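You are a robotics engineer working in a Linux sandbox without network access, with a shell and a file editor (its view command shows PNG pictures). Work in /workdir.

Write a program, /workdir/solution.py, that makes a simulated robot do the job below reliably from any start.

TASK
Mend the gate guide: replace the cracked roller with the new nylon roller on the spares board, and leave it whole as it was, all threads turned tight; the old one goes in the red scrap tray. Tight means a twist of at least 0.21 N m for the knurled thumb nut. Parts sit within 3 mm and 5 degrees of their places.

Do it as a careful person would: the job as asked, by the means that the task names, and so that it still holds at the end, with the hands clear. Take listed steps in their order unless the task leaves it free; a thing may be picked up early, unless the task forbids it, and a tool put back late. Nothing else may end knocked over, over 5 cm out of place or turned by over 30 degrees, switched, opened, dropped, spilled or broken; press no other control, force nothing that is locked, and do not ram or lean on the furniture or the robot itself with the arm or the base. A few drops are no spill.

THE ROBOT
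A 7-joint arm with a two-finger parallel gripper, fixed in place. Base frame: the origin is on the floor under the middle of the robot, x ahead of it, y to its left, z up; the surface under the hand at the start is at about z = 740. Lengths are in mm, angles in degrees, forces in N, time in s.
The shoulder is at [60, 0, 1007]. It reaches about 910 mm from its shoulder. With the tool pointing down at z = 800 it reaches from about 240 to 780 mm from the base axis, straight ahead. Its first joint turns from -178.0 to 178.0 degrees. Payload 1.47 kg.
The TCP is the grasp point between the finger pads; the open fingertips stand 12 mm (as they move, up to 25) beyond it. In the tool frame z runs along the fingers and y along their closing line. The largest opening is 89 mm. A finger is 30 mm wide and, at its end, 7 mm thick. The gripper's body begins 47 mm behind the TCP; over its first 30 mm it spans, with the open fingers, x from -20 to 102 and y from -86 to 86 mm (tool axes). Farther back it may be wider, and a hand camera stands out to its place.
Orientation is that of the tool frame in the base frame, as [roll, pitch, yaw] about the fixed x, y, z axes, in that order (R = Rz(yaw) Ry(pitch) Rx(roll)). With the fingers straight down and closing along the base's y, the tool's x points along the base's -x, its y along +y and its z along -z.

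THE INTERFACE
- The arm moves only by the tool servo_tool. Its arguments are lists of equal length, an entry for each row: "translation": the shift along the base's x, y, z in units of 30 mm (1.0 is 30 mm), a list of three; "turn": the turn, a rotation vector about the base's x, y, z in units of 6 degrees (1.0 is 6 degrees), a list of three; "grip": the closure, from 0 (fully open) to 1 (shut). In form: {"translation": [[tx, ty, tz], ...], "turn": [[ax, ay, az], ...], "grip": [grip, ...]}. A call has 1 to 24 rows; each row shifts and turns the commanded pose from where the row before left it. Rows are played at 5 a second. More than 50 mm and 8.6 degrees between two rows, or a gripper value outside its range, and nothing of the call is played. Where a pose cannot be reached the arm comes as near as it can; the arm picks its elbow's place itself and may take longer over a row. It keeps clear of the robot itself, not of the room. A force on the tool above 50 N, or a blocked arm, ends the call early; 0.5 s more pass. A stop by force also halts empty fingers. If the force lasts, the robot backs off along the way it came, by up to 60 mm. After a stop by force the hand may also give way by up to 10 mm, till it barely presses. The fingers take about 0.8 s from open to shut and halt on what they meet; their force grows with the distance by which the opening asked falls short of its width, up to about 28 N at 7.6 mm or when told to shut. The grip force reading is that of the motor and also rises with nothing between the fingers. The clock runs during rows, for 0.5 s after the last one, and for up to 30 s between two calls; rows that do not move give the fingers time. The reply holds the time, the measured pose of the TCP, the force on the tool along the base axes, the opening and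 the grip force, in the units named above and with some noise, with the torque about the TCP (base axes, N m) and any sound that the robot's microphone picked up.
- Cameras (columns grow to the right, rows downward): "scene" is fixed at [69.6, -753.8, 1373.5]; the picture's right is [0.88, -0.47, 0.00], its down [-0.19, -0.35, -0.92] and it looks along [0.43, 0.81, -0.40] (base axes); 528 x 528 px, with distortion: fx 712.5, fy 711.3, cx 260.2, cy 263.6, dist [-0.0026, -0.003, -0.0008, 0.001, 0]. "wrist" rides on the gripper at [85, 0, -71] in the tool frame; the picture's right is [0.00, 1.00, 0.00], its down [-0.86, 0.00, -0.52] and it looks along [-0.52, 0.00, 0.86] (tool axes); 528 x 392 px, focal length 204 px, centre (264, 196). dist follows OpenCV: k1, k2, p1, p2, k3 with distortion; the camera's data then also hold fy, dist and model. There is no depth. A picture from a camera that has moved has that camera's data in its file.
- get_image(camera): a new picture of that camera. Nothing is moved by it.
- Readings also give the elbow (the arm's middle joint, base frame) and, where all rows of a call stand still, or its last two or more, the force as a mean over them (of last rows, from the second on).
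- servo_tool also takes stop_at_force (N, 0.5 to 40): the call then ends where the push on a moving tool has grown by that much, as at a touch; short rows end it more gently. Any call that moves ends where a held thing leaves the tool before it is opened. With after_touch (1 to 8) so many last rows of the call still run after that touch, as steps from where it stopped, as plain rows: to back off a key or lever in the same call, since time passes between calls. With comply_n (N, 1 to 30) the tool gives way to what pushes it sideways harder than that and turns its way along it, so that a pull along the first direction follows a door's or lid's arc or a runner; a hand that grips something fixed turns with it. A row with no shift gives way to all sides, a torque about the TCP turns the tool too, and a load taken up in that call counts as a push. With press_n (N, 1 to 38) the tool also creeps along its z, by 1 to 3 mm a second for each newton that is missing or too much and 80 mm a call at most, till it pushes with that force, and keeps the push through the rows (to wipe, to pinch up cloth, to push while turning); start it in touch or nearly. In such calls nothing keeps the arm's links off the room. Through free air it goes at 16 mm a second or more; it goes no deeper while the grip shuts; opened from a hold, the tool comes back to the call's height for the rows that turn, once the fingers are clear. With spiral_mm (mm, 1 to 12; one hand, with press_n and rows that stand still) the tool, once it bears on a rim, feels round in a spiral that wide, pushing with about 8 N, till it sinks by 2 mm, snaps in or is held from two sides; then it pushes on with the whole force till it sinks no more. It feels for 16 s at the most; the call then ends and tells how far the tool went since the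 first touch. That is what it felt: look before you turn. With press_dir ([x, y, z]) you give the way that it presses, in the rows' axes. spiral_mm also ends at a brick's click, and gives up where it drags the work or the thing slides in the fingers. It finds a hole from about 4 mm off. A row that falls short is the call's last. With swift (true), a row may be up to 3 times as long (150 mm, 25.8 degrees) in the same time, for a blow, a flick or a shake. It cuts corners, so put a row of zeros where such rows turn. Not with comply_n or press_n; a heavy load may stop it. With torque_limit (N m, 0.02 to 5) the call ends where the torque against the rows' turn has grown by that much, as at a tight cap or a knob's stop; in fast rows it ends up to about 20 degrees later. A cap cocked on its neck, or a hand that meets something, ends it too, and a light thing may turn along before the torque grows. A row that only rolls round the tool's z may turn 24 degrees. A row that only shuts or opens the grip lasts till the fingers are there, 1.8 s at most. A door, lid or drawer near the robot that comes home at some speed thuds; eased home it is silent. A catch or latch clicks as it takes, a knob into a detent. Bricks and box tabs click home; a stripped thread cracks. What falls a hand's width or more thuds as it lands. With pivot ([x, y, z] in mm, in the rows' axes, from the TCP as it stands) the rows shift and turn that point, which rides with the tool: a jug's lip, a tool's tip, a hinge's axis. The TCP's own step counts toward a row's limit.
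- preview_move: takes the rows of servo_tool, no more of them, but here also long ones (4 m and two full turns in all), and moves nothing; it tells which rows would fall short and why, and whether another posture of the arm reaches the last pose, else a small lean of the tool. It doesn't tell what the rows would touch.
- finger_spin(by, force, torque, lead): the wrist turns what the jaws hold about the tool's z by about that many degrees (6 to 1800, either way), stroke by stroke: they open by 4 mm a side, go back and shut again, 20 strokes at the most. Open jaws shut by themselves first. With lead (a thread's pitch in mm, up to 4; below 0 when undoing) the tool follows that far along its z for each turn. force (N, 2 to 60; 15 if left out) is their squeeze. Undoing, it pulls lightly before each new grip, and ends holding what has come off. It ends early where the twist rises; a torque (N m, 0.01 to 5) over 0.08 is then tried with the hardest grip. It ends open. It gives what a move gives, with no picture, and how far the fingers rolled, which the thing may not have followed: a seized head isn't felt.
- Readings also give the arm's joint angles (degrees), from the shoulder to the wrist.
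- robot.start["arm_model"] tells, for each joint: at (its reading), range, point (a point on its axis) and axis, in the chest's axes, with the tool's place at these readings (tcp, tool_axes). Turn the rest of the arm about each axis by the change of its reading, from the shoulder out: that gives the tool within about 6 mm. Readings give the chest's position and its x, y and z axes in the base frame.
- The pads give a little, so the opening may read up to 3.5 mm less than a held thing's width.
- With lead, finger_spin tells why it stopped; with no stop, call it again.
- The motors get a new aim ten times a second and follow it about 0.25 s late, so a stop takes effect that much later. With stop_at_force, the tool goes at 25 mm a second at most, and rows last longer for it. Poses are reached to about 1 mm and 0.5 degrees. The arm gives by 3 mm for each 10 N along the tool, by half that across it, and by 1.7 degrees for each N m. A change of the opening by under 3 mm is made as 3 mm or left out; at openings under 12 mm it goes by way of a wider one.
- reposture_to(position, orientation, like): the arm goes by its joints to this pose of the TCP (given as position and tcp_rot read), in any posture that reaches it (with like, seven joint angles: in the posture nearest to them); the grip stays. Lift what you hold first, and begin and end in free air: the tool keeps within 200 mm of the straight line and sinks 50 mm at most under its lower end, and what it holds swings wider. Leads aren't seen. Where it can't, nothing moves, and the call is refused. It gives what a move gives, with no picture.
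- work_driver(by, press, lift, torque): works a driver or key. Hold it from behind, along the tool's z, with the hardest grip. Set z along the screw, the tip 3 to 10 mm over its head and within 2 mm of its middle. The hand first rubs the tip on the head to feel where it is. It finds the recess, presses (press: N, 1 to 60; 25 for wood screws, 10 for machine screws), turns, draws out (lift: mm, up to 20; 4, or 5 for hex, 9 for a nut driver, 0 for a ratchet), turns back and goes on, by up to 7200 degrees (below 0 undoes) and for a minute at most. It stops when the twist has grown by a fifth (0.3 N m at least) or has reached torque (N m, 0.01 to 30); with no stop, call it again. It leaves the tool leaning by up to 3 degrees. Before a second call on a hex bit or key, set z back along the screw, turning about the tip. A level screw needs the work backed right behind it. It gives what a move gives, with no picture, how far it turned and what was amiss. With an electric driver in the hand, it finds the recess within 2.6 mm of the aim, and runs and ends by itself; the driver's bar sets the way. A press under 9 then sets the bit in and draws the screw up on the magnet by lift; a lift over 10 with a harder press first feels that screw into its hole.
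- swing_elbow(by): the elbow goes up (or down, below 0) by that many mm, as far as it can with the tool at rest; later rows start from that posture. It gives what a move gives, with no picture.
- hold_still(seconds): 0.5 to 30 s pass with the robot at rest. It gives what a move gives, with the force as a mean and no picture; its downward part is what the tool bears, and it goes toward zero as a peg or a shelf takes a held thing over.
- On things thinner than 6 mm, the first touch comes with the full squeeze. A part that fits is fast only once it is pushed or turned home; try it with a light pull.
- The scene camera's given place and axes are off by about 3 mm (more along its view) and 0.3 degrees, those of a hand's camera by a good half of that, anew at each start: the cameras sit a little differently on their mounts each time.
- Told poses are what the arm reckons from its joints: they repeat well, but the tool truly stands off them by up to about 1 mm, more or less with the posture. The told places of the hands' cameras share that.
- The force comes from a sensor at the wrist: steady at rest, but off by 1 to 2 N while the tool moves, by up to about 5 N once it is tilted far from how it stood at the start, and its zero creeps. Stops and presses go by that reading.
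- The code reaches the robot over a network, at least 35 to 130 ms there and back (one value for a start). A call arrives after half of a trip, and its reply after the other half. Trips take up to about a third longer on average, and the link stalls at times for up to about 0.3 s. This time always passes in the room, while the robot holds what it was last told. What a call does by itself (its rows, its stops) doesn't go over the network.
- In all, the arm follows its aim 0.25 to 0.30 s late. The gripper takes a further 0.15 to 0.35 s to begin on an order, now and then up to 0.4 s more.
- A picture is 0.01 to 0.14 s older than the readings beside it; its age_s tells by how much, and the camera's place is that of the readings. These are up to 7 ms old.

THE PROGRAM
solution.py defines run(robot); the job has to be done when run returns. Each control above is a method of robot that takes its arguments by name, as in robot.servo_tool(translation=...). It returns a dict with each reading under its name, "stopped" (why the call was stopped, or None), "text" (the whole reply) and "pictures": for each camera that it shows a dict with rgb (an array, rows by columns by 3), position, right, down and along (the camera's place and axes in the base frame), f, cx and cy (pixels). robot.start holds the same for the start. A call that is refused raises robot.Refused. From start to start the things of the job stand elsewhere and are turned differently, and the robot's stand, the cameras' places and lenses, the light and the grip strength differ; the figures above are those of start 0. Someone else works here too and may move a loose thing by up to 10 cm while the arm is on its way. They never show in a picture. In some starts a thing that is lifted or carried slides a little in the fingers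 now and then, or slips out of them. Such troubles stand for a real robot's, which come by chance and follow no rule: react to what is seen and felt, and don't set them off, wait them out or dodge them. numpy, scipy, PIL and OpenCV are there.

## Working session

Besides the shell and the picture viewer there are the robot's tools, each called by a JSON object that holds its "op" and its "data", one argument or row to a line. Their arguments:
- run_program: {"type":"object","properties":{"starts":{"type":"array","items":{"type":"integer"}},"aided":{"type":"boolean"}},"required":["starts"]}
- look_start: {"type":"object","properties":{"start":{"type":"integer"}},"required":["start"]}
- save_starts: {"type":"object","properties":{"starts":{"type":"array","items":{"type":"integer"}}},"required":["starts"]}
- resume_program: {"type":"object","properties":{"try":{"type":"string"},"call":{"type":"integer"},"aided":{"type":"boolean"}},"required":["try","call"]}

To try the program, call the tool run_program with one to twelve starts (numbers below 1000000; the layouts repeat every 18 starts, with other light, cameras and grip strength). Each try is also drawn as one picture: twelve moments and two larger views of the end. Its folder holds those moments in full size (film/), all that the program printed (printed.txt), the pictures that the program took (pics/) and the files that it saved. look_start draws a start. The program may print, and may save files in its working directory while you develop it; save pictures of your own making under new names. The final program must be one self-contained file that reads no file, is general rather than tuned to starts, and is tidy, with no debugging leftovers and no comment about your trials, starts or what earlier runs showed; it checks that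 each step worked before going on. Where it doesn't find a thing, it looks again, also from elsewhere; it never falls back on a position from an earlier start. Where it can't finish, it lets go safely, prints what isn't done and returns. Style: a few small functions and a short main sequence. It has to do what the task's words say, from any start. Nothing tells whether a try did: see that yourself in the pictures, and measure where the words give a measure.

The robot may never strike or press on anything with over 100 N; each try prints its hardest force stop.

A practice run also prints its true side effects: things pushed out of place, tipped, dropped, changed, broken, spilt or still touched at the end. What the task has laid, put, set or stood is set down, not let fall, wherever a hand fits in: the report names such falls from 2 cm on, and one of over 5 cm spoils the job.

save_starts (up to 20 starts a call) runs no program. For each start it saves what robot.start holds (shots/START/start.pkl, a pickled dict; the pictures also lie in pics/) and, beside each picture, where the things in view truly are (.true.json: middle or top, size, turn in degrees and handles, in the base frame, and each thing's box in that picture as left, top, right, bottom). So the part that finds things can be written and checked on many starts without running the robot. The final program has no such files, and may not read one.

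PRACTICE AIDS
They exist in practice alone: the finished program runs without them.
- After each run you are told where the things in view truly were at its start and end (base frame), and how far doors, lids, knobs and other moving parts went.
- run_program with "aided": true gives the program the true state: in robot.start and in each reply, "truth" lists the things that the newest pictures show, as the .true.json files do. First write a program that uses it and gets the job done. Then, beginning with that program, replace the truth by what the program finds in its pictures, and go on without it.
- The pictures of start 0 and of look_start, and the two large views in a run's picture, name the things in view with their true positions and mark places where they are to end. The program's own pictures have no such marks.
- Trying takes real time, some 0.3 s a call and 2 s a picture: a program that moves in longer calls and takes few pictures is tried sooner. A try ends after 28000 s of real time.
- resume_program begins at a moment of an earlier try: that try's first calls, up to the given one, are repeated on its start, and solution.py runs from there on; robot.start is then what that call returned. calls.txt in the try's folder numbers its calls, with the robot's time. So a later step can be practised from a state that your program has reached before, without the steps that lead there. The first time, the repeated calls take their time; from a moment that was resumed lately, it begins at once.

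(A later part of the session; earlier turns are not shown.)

```bash
cd /workdir && ls && ls runs dev src && cat src/1_head.py src/2_vision.py
```

```text
dev
pics
runs
shots
solution.py
src
start0
dev:
base.py
build.sh
bundle.py
col.py
e1.py
e2.py
e3.py
e4.py
e5.py
e6.py
fv.py
hook.py
lay.py
lib.py
look1.py
look2.py
look3.py
mont.py
ov.py
short.sh
t1.py
t2.py

runs:
002_start0
003_start0
004_start0
005_start1
005_start10
005_start11
005_start12
005_start14
005_start15
005_start2
005_start5
005_start8
005_start9
006_start13
006_start16
006_start3
006_start4
006_start6
006_start7
007_start0
007_start5
008_start0
008_start5

src:
1_head.py
2_vision.py
3_arm.py
4_bench.py
5_job.py
"""Mend the gate guide: swap its cracked roller for the new one and screw it together again.

Everything is found with the wrist camera, by fitting the outlines of simple solids to its
pictures. Lengths are in mm, angles in degrees. The pose of a thing or of the hand is the array
[x, y, z, yaw, tilt]: yaw is a heading, and tilt leans the thing's axis (or the fingers) that way.
"""
import itertools
import math

import cv2
import numpy as np
from scipy import ndimage
from scipy.optimize import least_squares
from scipy.spatial.transform import Rotation

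TABLE = 740.0
STUD_TIP = TABLE + 98
NUT_RISE = 7.0                         # from a tight nut up to one that rests on the first thread
PITCH = 1.25
TIGHT = 0.3                            # N m, with a margin over the 0.21 asked for
CLOSE_LOOK = TABLE + 155               # TCP height for pictures of the guide
SURVEY = TABLE + 330                   # TCP height at which the hand clears the placard
SHOULDER = np.array([60.0, 0.0, 1007.0])
CAMERA = np.array([85.0, 0.0, -71.0])  # in the tool frame
FULL_OPENING = 89.0
LEAN_BACK, LEAN_OUT = -28, 62          # as far as the hand can lean when it is down at the table
TRIES = 5
UP = np.array([0.0, 0.0, 1.0])
X, Y, Z, YAW, TILT = range(5)


class Mishap(Exception):
    """A step didn't work, and is worth another try."""


# ---------------------------------------------------------------- geometry

def wrap(angle, period=360):
    return (angle + period / 2) % period - period / 2


def heading(yaw):
    return np.array([math.cos(math.radians(yaw)), math.sin(math.radians(yaw)), 0.0])


def bearing(point):
    return math.degrees(math.atan2(point[Y] - SHOULDER[Y], point[X] - SHOULDER[X]))


def gap(a, b):
    """Level distance between two points or poses."""
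    return math.hypot(a[X] - b[X], a[Y] - b[Y])


def pose_of(point, z, yaw=0.0, tilt=0.0):
    return np.array([point[X], point[Y], z, yaw, tilt], float)


def shifted(pose, shift):
    return pose + np.r_[shift, 0.0, 0.0]


def thing_axes(pose):
    return Rotation.from_euler("ZY", pose[3:], degrees=True).as_matrix()


def tool_axes(pose):
    return thing_axes(pose * [1, 1, 1, 1, -1]) * [1, -1, -1]


def placed(points, pose):
    return points @ thing_axes(pose).T + pose[:3]


def hand_pose(point, offset, yaw, lean=0.0):
    """The hand's pose that brings a place in the tool frame to a point."""
    pose = pose_of(point, point[Z], bearing(point) + wrap(yaw - bearing(point)), lean)
    return shifted(pose, -tool_axes(pose) @ offset)


def corners(low, high):
    return np.array(list(itertools.product(*zip(low, high))), float)


def block(*size, step=1000):
    """Points all through a block."""
    return np.array(list(itertools.product(*(np.linspace(-s / 2, s / 2, math.ceil(s / step) + 1) for s in size))))


def cylinder(diameter, height, step=1000):
    """Rings of points round a cylinder."""
    return np.array([heading(a) * diameter / 2 + z for a in range(0, 360, 12) for z in block(0, 0, height, step=step)])


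def grid(middle, half, z, step=4):
    """A level square of points, rows along x."""
    x, y = np.mgrid[-half:half + 1:step, -half:half + 1:step]
    return np.dstack([x + middle[X], y + middle[Y], np.full(x.shape, z)])


def fingertip(opening):
    """How far the fingertips stand beyond the TCP: the fingers swing on 55 mm links."""
    return math.sqrt(55 ** 2 - (opening / 2 - 9) ** 2) - 30


def hand_boxes(opening):
    """Boxes (low, high) in the tool frame: fingers and knuckles, then body, camera and wrist."""
    y, tip = opening / 2, fingertip(opening)
    right = [((-15, y, -10), (15, y + 9, tip)), ((-18, y - 3, -47), (18, y + 26, -10))]
    left = [((lo[X], -hi[Y], lo[Z]), (hi[X], -lo[Y], hi[Z])) for lo, hi in right]
    return np.array(right + left + [((-24, -y - 42, -80), (30, y + 42, -47)), ((30, -24, -130), (103, 24, -47)),
                                    ((-56, -58, -215), (56, 58, -80)), ((-118, -70, -290), (56, 70, -215))], float)


def over_table(pose, boxes):
    """The TCP height at which the boxes would touch the table."""
    rise = tool_axes(pose)[Z]
    return TABLE - (boxes * rise).min(axis=1).sum(axis=1).min()


def over_things(pose, boxes, points, margin):
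    """The TCP height down to which the boxes, coming from above, keep a margin from the points."""
    axes = tool_axes(pose)
    local = (points - [pose[X], pose[Y], 0]) @ axes
    ends = (local[:, None, None] - (boxes + [[-margin], [margin]])) / (axes[Z] + 1e-9)
    top, bottom = ends.max(axis=2).min(axis=2), ends.min(axis=2).max(axis=2)
    return top[top > bottom].max(initial=TABLE)


def reachable(pose):
    """Whether the wrist, 247 behind the TCP and 76 to the shoulder's side, has room and reach."""
    along = tool_axes(pose)[:, Z]
    flange = pose[:3] - 247 * along - SHOULDER
    axial = flange @ along
    radial = np.linalg.norm(flange - axial * along)
    return (math.hypot(axial, radial - 76) < 640 and gap(flange, (0, 0)) > 230
            and abs(pose[YAW] - bearing(pose)) < 155)


class Thing:
    """A block (length, width, height) or a cylinder (diameter, height), with its pose once known."""

    def __init__(self, name, colour, size, outline=None, seat=None, collar=0.0, finger_room=1.5):
        self.name, self.colour, self.round = name, colour, len(size) == 2
        self.length, self.width, self.height = size[0], size[-2], size[-1]
        solid = cylinder if self.round else block
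        self.body = solid(*size, step=8)
        self.outline = solid(*size) if outline is None else outline     # what shows, inside the chamfers
        self.seat = seat                                # its middle, along the guide and over the table
        self.collar = collar                            # how far it reaches below the body
        self.foot = self.height / 2 + collar
        self.finger_room = finger_room                  # the fingers stay so far above its foot
        self.mounted, self.pose = False, None

    def depth(self, pose):
        """How far its lowest point lies below its middle."""
        cos, sin = heading(pose[TILT])[:2]
        return max(self.height / 2 * abs(cos) + self.length / 2 * abs(sin), self.foot * cos)


# ---------------------------------------------------------------- pictures

def ramp(values, zero, one):
    return np.clip((values - zero) / (one - zero), 0, 1)


def blur(image, sigma):
    return cv2.GaussianBlur(image, (0, 0), sigma)


def sample(image, pixels):
    return ndimage.map_coordinates(image, [pixels[..., 1], pixels[..., 0]], order=1)


class Camera:
    """What is learnt about the wrist camera: the table's colour in it, and how it is mounted."""

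    def __init__(self, start):
        self.mount = np.zeros(6)        # shift (mm) and turn (degrees) in its own axes
        self.wood = np.ones(3)
        data = start["pictures"]["wrist"]
        picture = Picture(self, data, start["gripper_width"])
        pixels = picture.project(grid(start["position"], 150, TABLE, 6))
        column, row = pixels[sample(picture.visible, pixels) > 0.9].round().astype(int).T
        colours = blur(data["rgb"].astype(np.float32), 1.5)[row, column] + 1
        colours /= colours.mean(axis=1, keepdims=True)
        for spread in (1.0, 0.08, 0.05):
            self.wood = np.median(colours[np.abs(colours - self.wood).max(axis=1) < spread], axis=0)


class Picture:
    """A wrist picture, with its colours taken relative to the table's."""

    def __init__(self, camera, data, opening):
        self.camera = camera
        self.place = np.array(data["position"], float)
        self.axes = np.column_stack([data["right"], data["down"], data["along"]])
        self.focal = np.array([data["f"], data.get("fy", data["f"])])
        self.centre = np.array([data["cx"], data["cy"]], float)
        rgb = data["rgb"].astype(np.float32)
        if data.get("dist") is not None:
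            matrix = np.array([[self.focal[0], 0, data["cx"]], [0, self.focal[1], data["cy"]], [0, 0, 1]])
            rgb = cv2.undistort(rgb, matrix, np.array(data["dist"], float))
        self.visible = np.ones(rgb.shape[:2], np.float32)
        self.visible[int(self.centre[1] + 0.5 * self.focal[1]):] = 0
        from_tool = self.axes @ [[0, 1, 0], [-0.856, 0, -0.518], [-0.518, 0, 0.856]]
        for low, high in hand_boxes(opening)[:4]:
            self.hide((corners(low, high) - CAMERA) @ from_tool.T + self.place)
        self.read_colours(rgb / camera.wood.astype(np.float32))

    def read_colours(self, rgb):
        """Soft masks for each colour, and edge images that are free of wood grain and shadows."""
        red, green, blue = cv2.split(blur(rgb, 0.7))
        light = (red + green + blue) / 3
        warm, olive, yellow = (blur(channel, 0.8) / (blur(light, 0.8) + 5) for channel in
                               (red - blue, 2 * green - red - blue, green - blue))
        wood = (np.abs(blur(warm, 2)) < 0.12) & (np.abs(blur(olive, 3)) < 0.04) & (self.visible > 0)
        level = np.median(light[wood]) if wood.sum() > 2000 else np.median(light)
        grey, brass = ramp(warm, -0.12, -0.22), ramp(yellow, 0.2, 0.35) * ramp(olive, -0.05, 0.1)
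        self.masks = {"wood": wood.astype(np.float32), "grey": grey, "brass": brass,
                      "white": grey * ramp(light / level, 1.0, 1.3), "red": ramp(olive, -0.2, -0.4),
                      "olive": ramp(blur(olive, 1), 0.04, 0.1) * (1 - brass)}
        scale = 0.5 * (level + light)
        self.edges = {"grey": (blue - red) / level, "white": (blue - red) / level,
                      "brass": 0.5 * (green - blue) / scale, "red": 0.5 * (red - green) / scale,
                      "olive": 2 * blur(olive, 0.8)}

    def project(self, points, mount=None):
        mount = self.camera.mount if mount is None else mount
        turn = Rotation.from_rotvec(mount[3:], degrees=True).as_matrix()
        local = ((points - self.place) @ self.axes - mount[:3]) @ turn
        return local[..., :2] / np.maximum(local[..., 2:], 1.0) * self.focal + self.centre

    def hide(self, points):
        """Leaves out what these points cover, with a rim round it."""
        hull = cv2.convexHull(self.project(points).clip(-5000, 5000).astype(np.int32))
        cv2.fillConvexPoly(self.visible, hull, 0)
        cv2.polylines(self.visible, [hull], True, 0, 8)

    def seen(self, colour, points):
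        """How much each of these points shows the colour; 0 where it can't be seen."""
        return sample(self.masks[colour] * self.visible, self.project(points))

    def trace(self, solid, colour, pose, reach):
        """Points on a convex solid's outline, their outward normals in the picture, the pixels of
        the edges found within reach of them, and how far off these are (NaN where there is none)."""
        pixels = self.project(placed(solid, pose))
        hull = cv2.convexHull(pixels.astype(np.float32), returnPoints=False).ravel()
        hull = np.r_[hull, hull[0]]
        sides = np.diff(pixels[hull], axis=0)
        ends = np.r_[0, np.cumsum(np.linalg.norm(sides, axis=1))]
        steps = np.arange(0.5, ends[-1], max(2.0, ends[-1] / 250))
        points = np.column_stack([np.interp(steps, ends, solid[hull, k]) for k in range(3)])
        normals = sides[np.searchsorted(ends, steps) - 1][:, ::-1] * [1, -1]
        normals /= np.linalg.norm(normals, axis=1, keepdims=True)
        at = self.project(placed(points, pose))
        offsets = np.arange(-reach - 1.5, reach + 1.6, 0.5)
        lines = at[:, None] + normals[:, None] * offsets[:, None]
        clear = sample(self.visible, lines).min(axis=1) > 0.9
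        along = normals[:, None, ::-1] * [1, -1]
        profile = sum(sample(self.edges[colour], lines + k * along) for k in (-1, 0, 1)) / 3
        drop, offsets = profile[:, :-4] - profile[:, 4:], offsets[2:-2]
        best = np.argmax(drop[:, 1:-1], axis=1) + 1
        before, peak, after = (drop[np.arange(len(drop)), best + k] for k in (-1, 0, 1))
        off = offsets[best] + 0.25 * (after - before) / np.maximum(2 * peak - before - after, 1e-6)
        off[(peak < 0.035) | (peak < np.maximum(before, after))] = np.nan
        return points[clear], normals[clear], (at + normals * off[:, None])[clear], off[clear]


def fit(pictures, solids, pose, free, reaches=(8, 4, 2, 2), calibrate=False):
    """Moves the free entries of a pose (and, to calibrate, the camera's mount) till the outlines of
    the solids (points, colour) lie on edges. Gives the pose and the share of the outline that does."""
    camera, pose, free = pictures[0].camera, np.array(pose, float), list(free)
    likely = np.array([1.7, 1.7, 3.0, 0.2, 0.2, 0.2])

    def trace(reach):
        return [(picture, *picture.trace(*solid, pose, reach)) for picture in pictures for solid in solids]

    def misses(values, traces):
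        trial = pose.copy()
        trial[free] = values[:len(free)]
        mount = values[len(free):] if calibrate else None
        rows = [np.nan_to_num(((picture.project(placed(points, trial), mount) - edges) * normals).sum(axis=1))
                for picture, points, normals, edges, _ in traces]
        rows.append(0.02 * (trial - pose))
        return np.concatenate(rows + ([np.tile(0.15 * mount / likely, 20)] if calibrate else []))

    for reach in reaches:
        values = least_squares(misses, np.r_[pose[free], camera.mount if calibrate else []], args=(trace(reach),),
                               loss="cauchy", f_scale=reach / 4, max_nfev=8).x
        pose[free] = values[:len(free)]
        if calibrate:
            camera.mount = values[len(free):]
    off = np.concatenate([traced[-1] for traced in trace(3)])
    return pose, np.nan_to_num(np.exp(-0.5 * off ** 2)).sum() / max(len(off), 20 * len(pictures))


def fit_thing(pictures, thing, pose, free, reaches=(8, 4, 2, 2)):
    return fit(pictures, [(thing.outline, thing.colour)], pose, free, reaches)


def patches(pictures, thing, middle, half, heights, least):
    """Poses, best first, at which all the pictures show a patch of the thing's colour and size."""
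    x, y, _ = grid((0, 0), 4 * int(thing.length / 8 + 7), 0).transpose(2, 0, 1)
    guesses, scores = list(itertools.product(heights, [0] if thing.round else range(0, 180, 6))), []
    for height, group in itertools.groupby(guesses, key=lambda guess: guess[0]):
        points = grid(middle, half, height)
        colour = np.min([picture.seen(thing.colour, points) for picture in pictures], axis=0)
        for u, v, _ in (heading(yaw) for _, yaw in group):
            out = (np.hypot(x, y) - thing.width / 2 if thing.round else
                   np.maximum(np.abs(x * u + y * v) - thing.length / 2, np.abs(y * u - x * v) - thing.width / 2))
            inside, around = out < 0, (out > min(thing.width / 5, 10)) & (out < 24)
            scores.append(cv2.filter2D(colour, -1, inside / inside.sum() - around / around.sum()))
    score, which, found = np.max(scores, axis=0), np.argmax(scores, axis=0), []
    while score.max() > least and len(found) < 4:
        cell = np.unravel_index(score.argmax(), score.shape)
        found.append(pose_of(points[cell], *guesses[which[cell]]))
        score[np.linalg.norm(points - points[cell], axis=2) < max(30, thing.length / 2)] = 0
    return found


def recognise(pictures, part, guesses):
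    """The pose near one of the guesses, standing or fallen, that fits the pictures; or None."""
    turns = [(0, 0)] if not part.round else [(0, 0)] + [(yaw, 90) for yaw in range(0, 180, 30)]
    if part.collar:
        turns += [(0, 180)] + [(yaw, tilt) for yaw, tilt in itertools.product(range(0, 360, 30), (40, 90))
                               if tilt == 40 or yaw >= 180]
    best, best_quality = None, 0.45
    for guess, (yaw, tilt) in itertools.product(guesses, turns):
        free = (X, Y, Z) if part.round and tilt % 180 == 0 else (X, Y, Z, YAW)
        pose, quality = fit_thing(pictures, part, pose_of(guess, guess[Z], guess[YAW] + yaw, tilt), free)
        if quality > best_quality and pose[Z] - part.depth(pose) > TABLE - 3:
            best, best_quality = pose, quality
    return best


def find_placard(picture, guide):
    """The middle and the turn of the leaning placard, from its lower edge behind the guide; or None."""
    points = grid(guide, 600, TABLE)
    white = (picture.seen("white", points) > 0.5) & ((points - guide[:3]) @ heading(bearing(guide)) > -40)
    white = ndimage.binary_opening(ndimage.binary_fill_holes(white), iterations=8)
    if not white.any():
        return None
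    labels = ndimage.label(white)[0]
    nearest = labels[white][np.linalg.norm(points[white] - guide[:3], axis=1).argmin()]
    hull = cv2.approxPolyDP(cv2.convexHull(points[labels == nearest][:, :2].astype(np.float32)), 6, True)[:, 0]
    sides = [(a, b) for a, b in zip(hull, np.roll(hull, -1, axis=0)) if gap(a, b) > 200]
    if not sides:
        return None
    a, b = min(sides, key=lambda side: gap(sum(side) / 2, guide))
    yaw = math.degrees(math.atan2(*(b - a)[::-1])) + 90
    return shifted(pose_of((a + b) / 2, TABLE + 132, yaw, 27), 67 * heading(yaw))
```

```bash
cd /workdir && cat src/3_arm.py src/4_bench.py
```

```text
# ---------------------------------------------------------------- the arm

class Arm:
    """Moves the hand on from the pose that it measures, and keeps track of the part that it holds."""

    def __init__(self, robot):
        self.robot, self.held = robot, None
        self.offset, self.slant = None, None        # the part's middle in the tool frame; its tilt plus the lean
        self.note(robot.start)
        self.asked = self.opening

    def note(self, reply):
        """Takes in a reply; gives why the call was stopped, or an empty text."""
        self.joints, self.opening = reply["joint angles"], reply["gripper_width"]
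        self.axes = Rotation.from_euler("xyz", reply["tcp_rot"], degrees=True).as_matrix()
        position, (x, y, z) = reply["position"], self.axes.T
        yaw = bearing(position) + wrap(math.degrees(math.atan2(y[X], -y[Y])) - bearing(position))
        if abs(yaw - bearing(position) + self.joints[6]) > 270:
            yaw -= math.copysign(360, self.joints[6])
        self.pose = pose_of(position, position[Z], yaw, math.degrees(math.atan2(x[Z], -z[Z])))
        if self.held:
            self.held.pose = self.carried(self.pose)
            if abs(self.opening - self.held.width) > 4:
                self.held = None
                raise Mishap("the fingers don't hold it")
        return reply["stopped"] or ""

    def carried(self, pose):
        """The held part's pose with the hand at this pose."""
        return np.r_[pose[:3] + tool_axes(pose) @ self.offset, pose[YAW], self.slant - pose[TILT]]

    def rows(self, poses):
        turns = Rotation.from_matrix([self.axes] + [tool_axes(pose) for pose in poses])
        return {"translation": (np.diff([self.pose, *poses], axis=0)[:, :3] / 30).tolist(),
                "turn": ((turns[1:] * turns[:-1].inv()).as_rotvec(degrees=True) / 6).tolist(),
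                "grip": [float(np.clip(1 - self.asked / FULL_OPENING, 0, 1))] * len(poses)}

    def can_reach(self, pose):
        return "fall short" not in self.robot.preview_move(**self.rows(np.linspace(self.pose, pose, 13)[1:]))["text"]

    def follow(self, path, speed, **options):
        """Goes through the poses in straight lines; tells whether the stop force, if any, was met."""
        poses = []
        for start, end in zip([self.pose, *path], path):
            count = max(np.linalg.norm((end - start)[:3]) * 5 / speed, np.linalg.norm((end - start)[3:]) / 8, 1)
            poses += list(np.linspace(start, end, math.ceil(count - 1e-6) + 1)[1:])
        rows = self.rows(poses)
        for first in range(0, len(poses), 24):
            stopped = self.note(self.robot.servo_tool(**{k: v[first:first + 24] for k, v in rows.items()}, **options))
            if stopped and not (options and "force on the tool changed" in stopped):
                raise Mishap(f"the arm was stopped: {stopped}")
            if stopped:
                return True
        return False

    def settle(self, pose):
        """Goes to a pose close by, and works off what the joints' friction leaves of the way."""
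        for _ in range(4):
            self.follow([pose, pose], 40)
            if gap(self.pose, pose) < 0.3 and abs(self.pose[Z] - pose[Z]) < 0.6:
                return

    def feel(self, pose, force, speed=15):
        """Goes to a pose slowly; tells whether it touched something on the way."""
        return self.follow([pose], speed, stop_at_force=force)

    def open(self, opening):
        self.held, self.asked = None, opening
        self.note(self.robot.servo_tool(translation=[[0, 0, 0]], turn=[[0, 0, 0]], grip=[1 - opening / FULL_OPENING]))

    def grip(self, part, tilt=0.0):
        self.open(0)
        self.hold(part, tilt)

    def hold(self, part, tilt=0.0):
        """Takes it that the shut fingers have the part, if the opening agrees."""
        if abs(self.opening - part.width) > 3:
            raise Mishap(f"the fingers shut to {self.opening} mm")
        self.offset = (part.pose[:3] - self.pose[:3]) @ self.axes * [1, 0, 1]
        self.held, self.asked, self.slant = part, 0, tilt + self.pose[TILT]

    def spin(self, turn, torque):
        """Screws the nut between the fingers down (turn 1) or up (-1); gives why that stopped."""
        self.held = None
        stopped = self.note(self.robot.finger_spin(by=1800 * turn, lead=PITCH * turn, force=25, torque=torque))
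        self.asked = self.opening
        return stopped

    def straighten(self):
        """Brings the elbow back over the line from the shoulder to the hand, if the arm can."""
        turn = Rotation.from_matrix(self.axes).as_euler("xyz", degrees=True).tolist()
        like = [bearing(self.pose), -15, 0, 110, 0, 85, bearing(self.pose) - self.pose[YAW]]
        try:
            self.note(self.robot.reposture_to(position=self.pose[:3].tolist(), orientation=turn, like=like))
        except self.robot.Refused:
            print("the arm keeps its posture")

    def picture(self, camera):
        self.note(self.robot.hold_still(seconds=0.5))
        return Picture(camera, self.robot.get_image(camera="wrist")["pictures"]["wrist"], self.opening)


# ---------------------------------------------------------------- the bench

def make_roller(name, colour, along):
    return Thing(name, colour, (40, 40), cylinder(39.5, 38.5), (along, 46), finger_room=18)


def make_spacer(along):
    return Thing("spacer", "brass", (24, 12), cylinder(23, 9), (along, 72))


def make_nut(along):
    outline = np.vstack([cylinder(28.5, 7.1), cylinder(17, 0) - 10 * UP])
    return Thing("thumb nut", "brass", (30, 10), outline, (along, 98), collar=6, finger_room=4)


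class Bench:
    """Knows where the things are, looks for them, and takes the hand about among them."""

    def __init__(self, robot):
        self.arm, self.camera = Arm(robot), Camera(robot.start)
        self.guide = Thing("guide", "grey", (190, 100, 12), block(187.4, 98.5, 0) + 4.5 * UP)
        self.tray = Thing("tray", "red", (150, 130, 35))
        self.tray.body = self.tray.body[(np.abs(self.tray.body[:, :2]) > (68, 58)).any(axis=1)]
        self.placard = Thing("placard", "white", (0, 460, 297))
        self.bridge = Thing("bridge", "grey", (136, 32, 8), block(135.4, 32.3, 0) + 3.4 * UP, (0, 83))
        self.nuts = [make_nut(45), make_nut(-45)]
        self.old, self.spacer = make_roller("cracked roller", "olive", 45), make_spacer(45)
        self.new = make_roller("new roller", "white", 45)
        self.sound = [make_roller("sound roller", "white", -45), make_spacer(-45)]
        studs = [Thing("stud", "grey", (12, 86), seat=(along, 55)) for along in (45, -45)]
        self.things = [self.bridge, *self.nuts, self.old, self.spacer, *self.sound, *studs]
        for part in self.things:
            part.mounted = True
        self.things += [self.guide, self.tray, self.placard, self.new]
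        self.spots = None                               # points on the table, with the free room round each

    def seat_of(self, part):
        along, height = part.seat
        return pose_of(self.guide.pose[:3] + along * heading(self.guide.pose[YAW]), TABLE + height, self.guide.pose[YAW])

    def set_guide(self, pose):
        self.guide.pose = pose
        for part in self.things:
            if part.mounted:
                part.pose = self.seat_of(part)

    def others(self, *but):
        return [thing for thing in self.things if thing.pose is not None and thing not in but]

    def obstacles(self, *but):
        return np.vstack([np.zeros((0, 3))] + [placed(thing.body, thing.pose) for thing in self.others(*but)])

    def go(self, goal, opening=FULL_OPENING):
        """Takes the hand over whatever is in the way to a pose, or as low over it as is clear.
        A held part is carried low, so that it would not fall far."""
        arm, part = self.arm, self.arm.held
        width = part.width if part else max(opening, arm.opening)
        between = np.array([(-15, -width / 2, -47), (15, width / 2, fingertip(min(opening, arm.opening)))])
        if part:
            local = (placed(np.vstack([part.body, [-part.foot * UP]]), part.pose) - arm.pose[:3]) @ arm.axes
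            between = np.array([local.min(axis=0), local.max(axis=0)])
        boxes, points = np.vstack([hand_boxes(width), [between]]), self.obstacles(part)
        steps = max(gap(goal, arm.pose) / 10, np.linalg.norm((goal - arm.pose)[3:]) / 4, 1)
        path = np.linspace(arm.pose, goal, 2 * math.ceil(steps / 2) + 1)
        clear = np.array([max(over_table(pose, boxes) + 22, over_things(pose, boxes, points, 10)) for pose in path])
        end = pose_of(goal, max(goal[Z], clear[-1]), *goal[3:])
        path[:, Z] = np.maximum(ndimage.maximum_filter1d(clear, 5), TABLE if part else path[:, Z])
        if path[0, Z] > arm.pose[Z] + 2:
            arm.follow([path[0]], 40 if part else 100)
        arm.asked = 0 if part else opening
        arm.follow([*path[2::2], end], 110 if part else 200)

    def picture(self, *hidden):
        picture = self.arm.picture(self.camera)
        for thing in hidden:
            picture.hide(placed(thing.outline, thing.pose))
        return picture

    def overview(self, point, height, *hidden):
        """A picture straight down, from as nearly over the point as the arm reaches."""
        yaw = bearing(point)
        self.go(pose_of(SHOULDER + np.clip(gap(point, SHOULDER) - 40, 380, 680) * heading(yaw), height, yaw, 30))
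        return self.picture(*hidden)

    def survey(self):
        """Finds the guide, the camera's true mount, the cracked roller, the placard and the free table."""
        self.arm.follow([pose_of(self.arm.pose, max(SURVEY, self.arm.pose[Z]), *self.arm.pose[3:])], 150)
        whole = [(self.guide.outline, "grey")] + [(part.outline + (part.seat[0], 0, part.seat[1] - 6), part.colour)
                                                  for part in (*self.nuts, self.bridge)]
        self.find_guide(whole)
        above = self.overview(self.guide.pose, SURVEY)
        self.placard.pose = find_placard(above, self.guide.pose)
        pictures = []
        for turn in (-135, -45, 45, 135):
            self.go(pose_of(self.guide.pose, CLOSE_LOOK + 25, bearing(self.guide.pose) + turn))
            pictures.append(self.picture())
        pose, quality = fit(pictures, whole, self.guide.pose, (X, Y, YAW), (10, 6, 3, 2, 2), calibrate=True)
        if quality < 0.5:
            raise Mishap("the guide doesn't show clearly")
        self.set_guide(fit(pictures, whole[1:3], pose, (X, Y, YAW), (2, 2))[0])
        self.map_table([above, *pictures])
        self.tell_rollers_apart(pictures)
        studs = self.guide.pose
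        self.look_at_guide()
        if gap(studs, self.guide.pose) < 2.5:           # from now on the plate's outline stands for the studs
            self.guide.outline = (placed(self.guide.outline, self.guide.pose) - studs[:3]) @ thing_axes(studs)
            self.set_guide(studs)

    def find_guide(self, whole):
        start = bearing(self.arm.pose)
        for turn in (0, 40, 80, -40, -80):
            point = SHOULDER + 520 * heading(np.clip(start + turn, -150, 150))
            picture = self.overview(point, SURVEY)
            for guess in patches([picture], self.guide, point, 560, [TABLE + 6], 0.4):
                guess[YAW] = bearing(guess) + wrap(guess[YAW] - bearing(guess), 180)
                pose, quality = fit([picture], whole[:3], guess, (X, Y, YAW))
                brass = [picture.seen("brass", placed(nut, pose)).mean() for nut, _ in whole[1:3]]
                if quality > 0.4 and max(brass) > 0.25:
                    return self.set_guide(pose)
        raise Mishap("the guide isn't to be seen")

    def map_table(self, pictures):
        points = grid(self.guide.pose, 400, TABLE)
        wood = np.max([picture.seen("wood", points) for picture in pictures], axis=0) > 0.5
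        room = 4 * ndimage.distance_transform_edt(np.pad(ndimage.binary_closing(wood, iterations=2), 1))[1:-1, 1:-1]
        self.spots = np.column_stack([points[::4, ::4].reshape(-1, 3), room[::4, ::4].ravel()])

    def tell_rollers_apart(self, pictures):
        """The cracked roller is the discoloured one."""
        for picture in pictures:
            for part in (self.bridge, *self.nuts):
                picture.hide(placed(part.body, part.pose))
        old, sound = (sum((picture.seen("olive", points) - picture.seen("white", points)).mean() for picture in pictures)
                      for points in (placed(part.body * 0.8, part.pose) for part in (self.old, self.sound[0])))
        if abs(old - sound) < 0.1:
            raise Mishap("it doesn't show which roller is cracked")
        if old < sound:
            for part in (self.old, self.new, self.spacer, *self.sound):
                part.seat = (-part.seat[0], part.seat[1])
            self.set_guide(self.guide.pose)

    def look_at_guide(self):
        """Measures the guide's place anew, as it is loose and shifts while it is worked on."""
        for _ in range(TRIES):
            if max(abs(self.arm.joints[2]), abs(self.arm.joints[4])) > 70:
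                self.go(pose_of(SHOULDER + 400 * heading(bearing(self.guide.pose)), SURVEY, self.guide.pose[YAW]))
                self.arm.straighten()
            self.go(pose_of(self.guide.pose, CLOSE_LOOK, self.guide.pose[YAW]))
            picture = self.picture()
            pose, quality = fit_thing([picture], self.guide, self.guide.pose, (X, Y, YAW), (10, 5, 2, 2))
            if quality > 0.45:
                near = gap(pose, self.guide.pose) < 8
                self.set_guide(pose)
                if near:
                    return picture
                continue
            picture = self.overview(self.guide.pose, SURVEY)
            for guess in patches([picture], self.guide, self.guide.pose, 280, [TABLE + 6], 0.4)[:1]:
                guess[YAW] = self.guide.pose[YAW] + wrap(guess[YAW] - self.guide.pose[YAW], 180)
                self.set_guide(fit_thing([picture], self.guide, guess, (X, Y, YAW))[0])
        raise Mishap("the guide isn't to be seen")

    def rise_of(self, part):
        """How far above its seat a part shows on its stud; None if it doesn't show there."""
        picture = self.look_at_guide()
        seat = self.seat_of(part)
        pose, quality = max((fit_thing([picture], part, shifted(seat, rise * UP), (Z,), (4, 2, 2)) for rise in (0, 4, 8)),
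                            key=lambda result: result[1])
        return pose[Z] - seat[Z] if quality > 0.35 else None

    def find_tray(self):
        start = self.guide.pose if self.tray.pose is None else self.tray.pose
        for aside in (0, 250, -250):
            point = start[:3] + aside * heading(bearing(start) + 90)
            picture = self.overview(point, SURVEY)
            for guess in patches([picture], self.tray, point, 480, [TABLE + 17.5], 0.5):
                pose, quality = max((fit_thing([picture], self.tray, guess + (0, 0, 0, turn, 0), (X, Y, YAW))
                                     for turn in (0, 90)), key=lambda result: result[1])
                if quality > 0.35:
                    self.tray.pose = pose
                    return
        raise Mishap("the scrap tray isn't to be seen")

    def find(self, part):
        """Finds a loose part: where it was last, or else by looking over the bench."""
        last, part.pose = part.pose, None
        hidden = [thing for thing in self.others(self.tray) if thing is not self.guide or part is self.bridge]
        if last is not None and self.examine(part, last, hidden):
            return
        middle, out = self.guide.pose[:3], bearing(self.guide.pose)
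        places = [(0, 0, 0), (-150, 0, 100), (-100, 280, 100), (-100, -280, 100), (100, 280, 0), (100, -280, 0),
                  (-100, 520, 0), (-100, -520, 0)]
        for ahead, aside, lower in places:
            point = middle + ahead * heading(out) + aside * heading(out + 90)
            picture = self.overview(point, SURVEY - lower, *hidden)
            for guess in patches([picture], part, point, 520, [TABLE + part.foot + 5], 0.2):
                if not self.by_the_wall(guess) and self.examine(part, guess, hidden):
                    return
        raise Mishap("it isn't to be seen")

    def by_the_wall(self, point):
        placard = self.placard.pose
        return placard is not None and (point - placard)[:3] @ heading(placard[YAW]) > 50

    def examine(self, part, near, hidden):
        """Looks for a part from two sides of a place, and notes its pose if it is there."""
        point, out = pose_of(near, TABLE + 25)[:3], bearing(near)
        for lean, turn, back in itertools.product((15, 30, 45, 55), (0, 45, -45), (105, 150)):
            views = [hand_pose(point, (10, side, back), out + turn, lean) for side in (-45, 45)]
            boxes, points = hand_boxes(FULL_OPENING), self.obstacles()
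            if all(reachable(view) and over_things(view, boxes, points, 12) < view[Z] + 20 for view in views):
                break
        else:
            return False
        pictures = []
        for view in views:
            self.go(view)
            pictures.append(self.picture(*hidden))
        heights = TABLE + part.foot + np.array([0, 12, 26, 45, 66, 90])
        part.pose = recognise(pictures, part, patches(pictures, part, point, 160, heights, 0.15)[:2])
        return part.pose is not None
```

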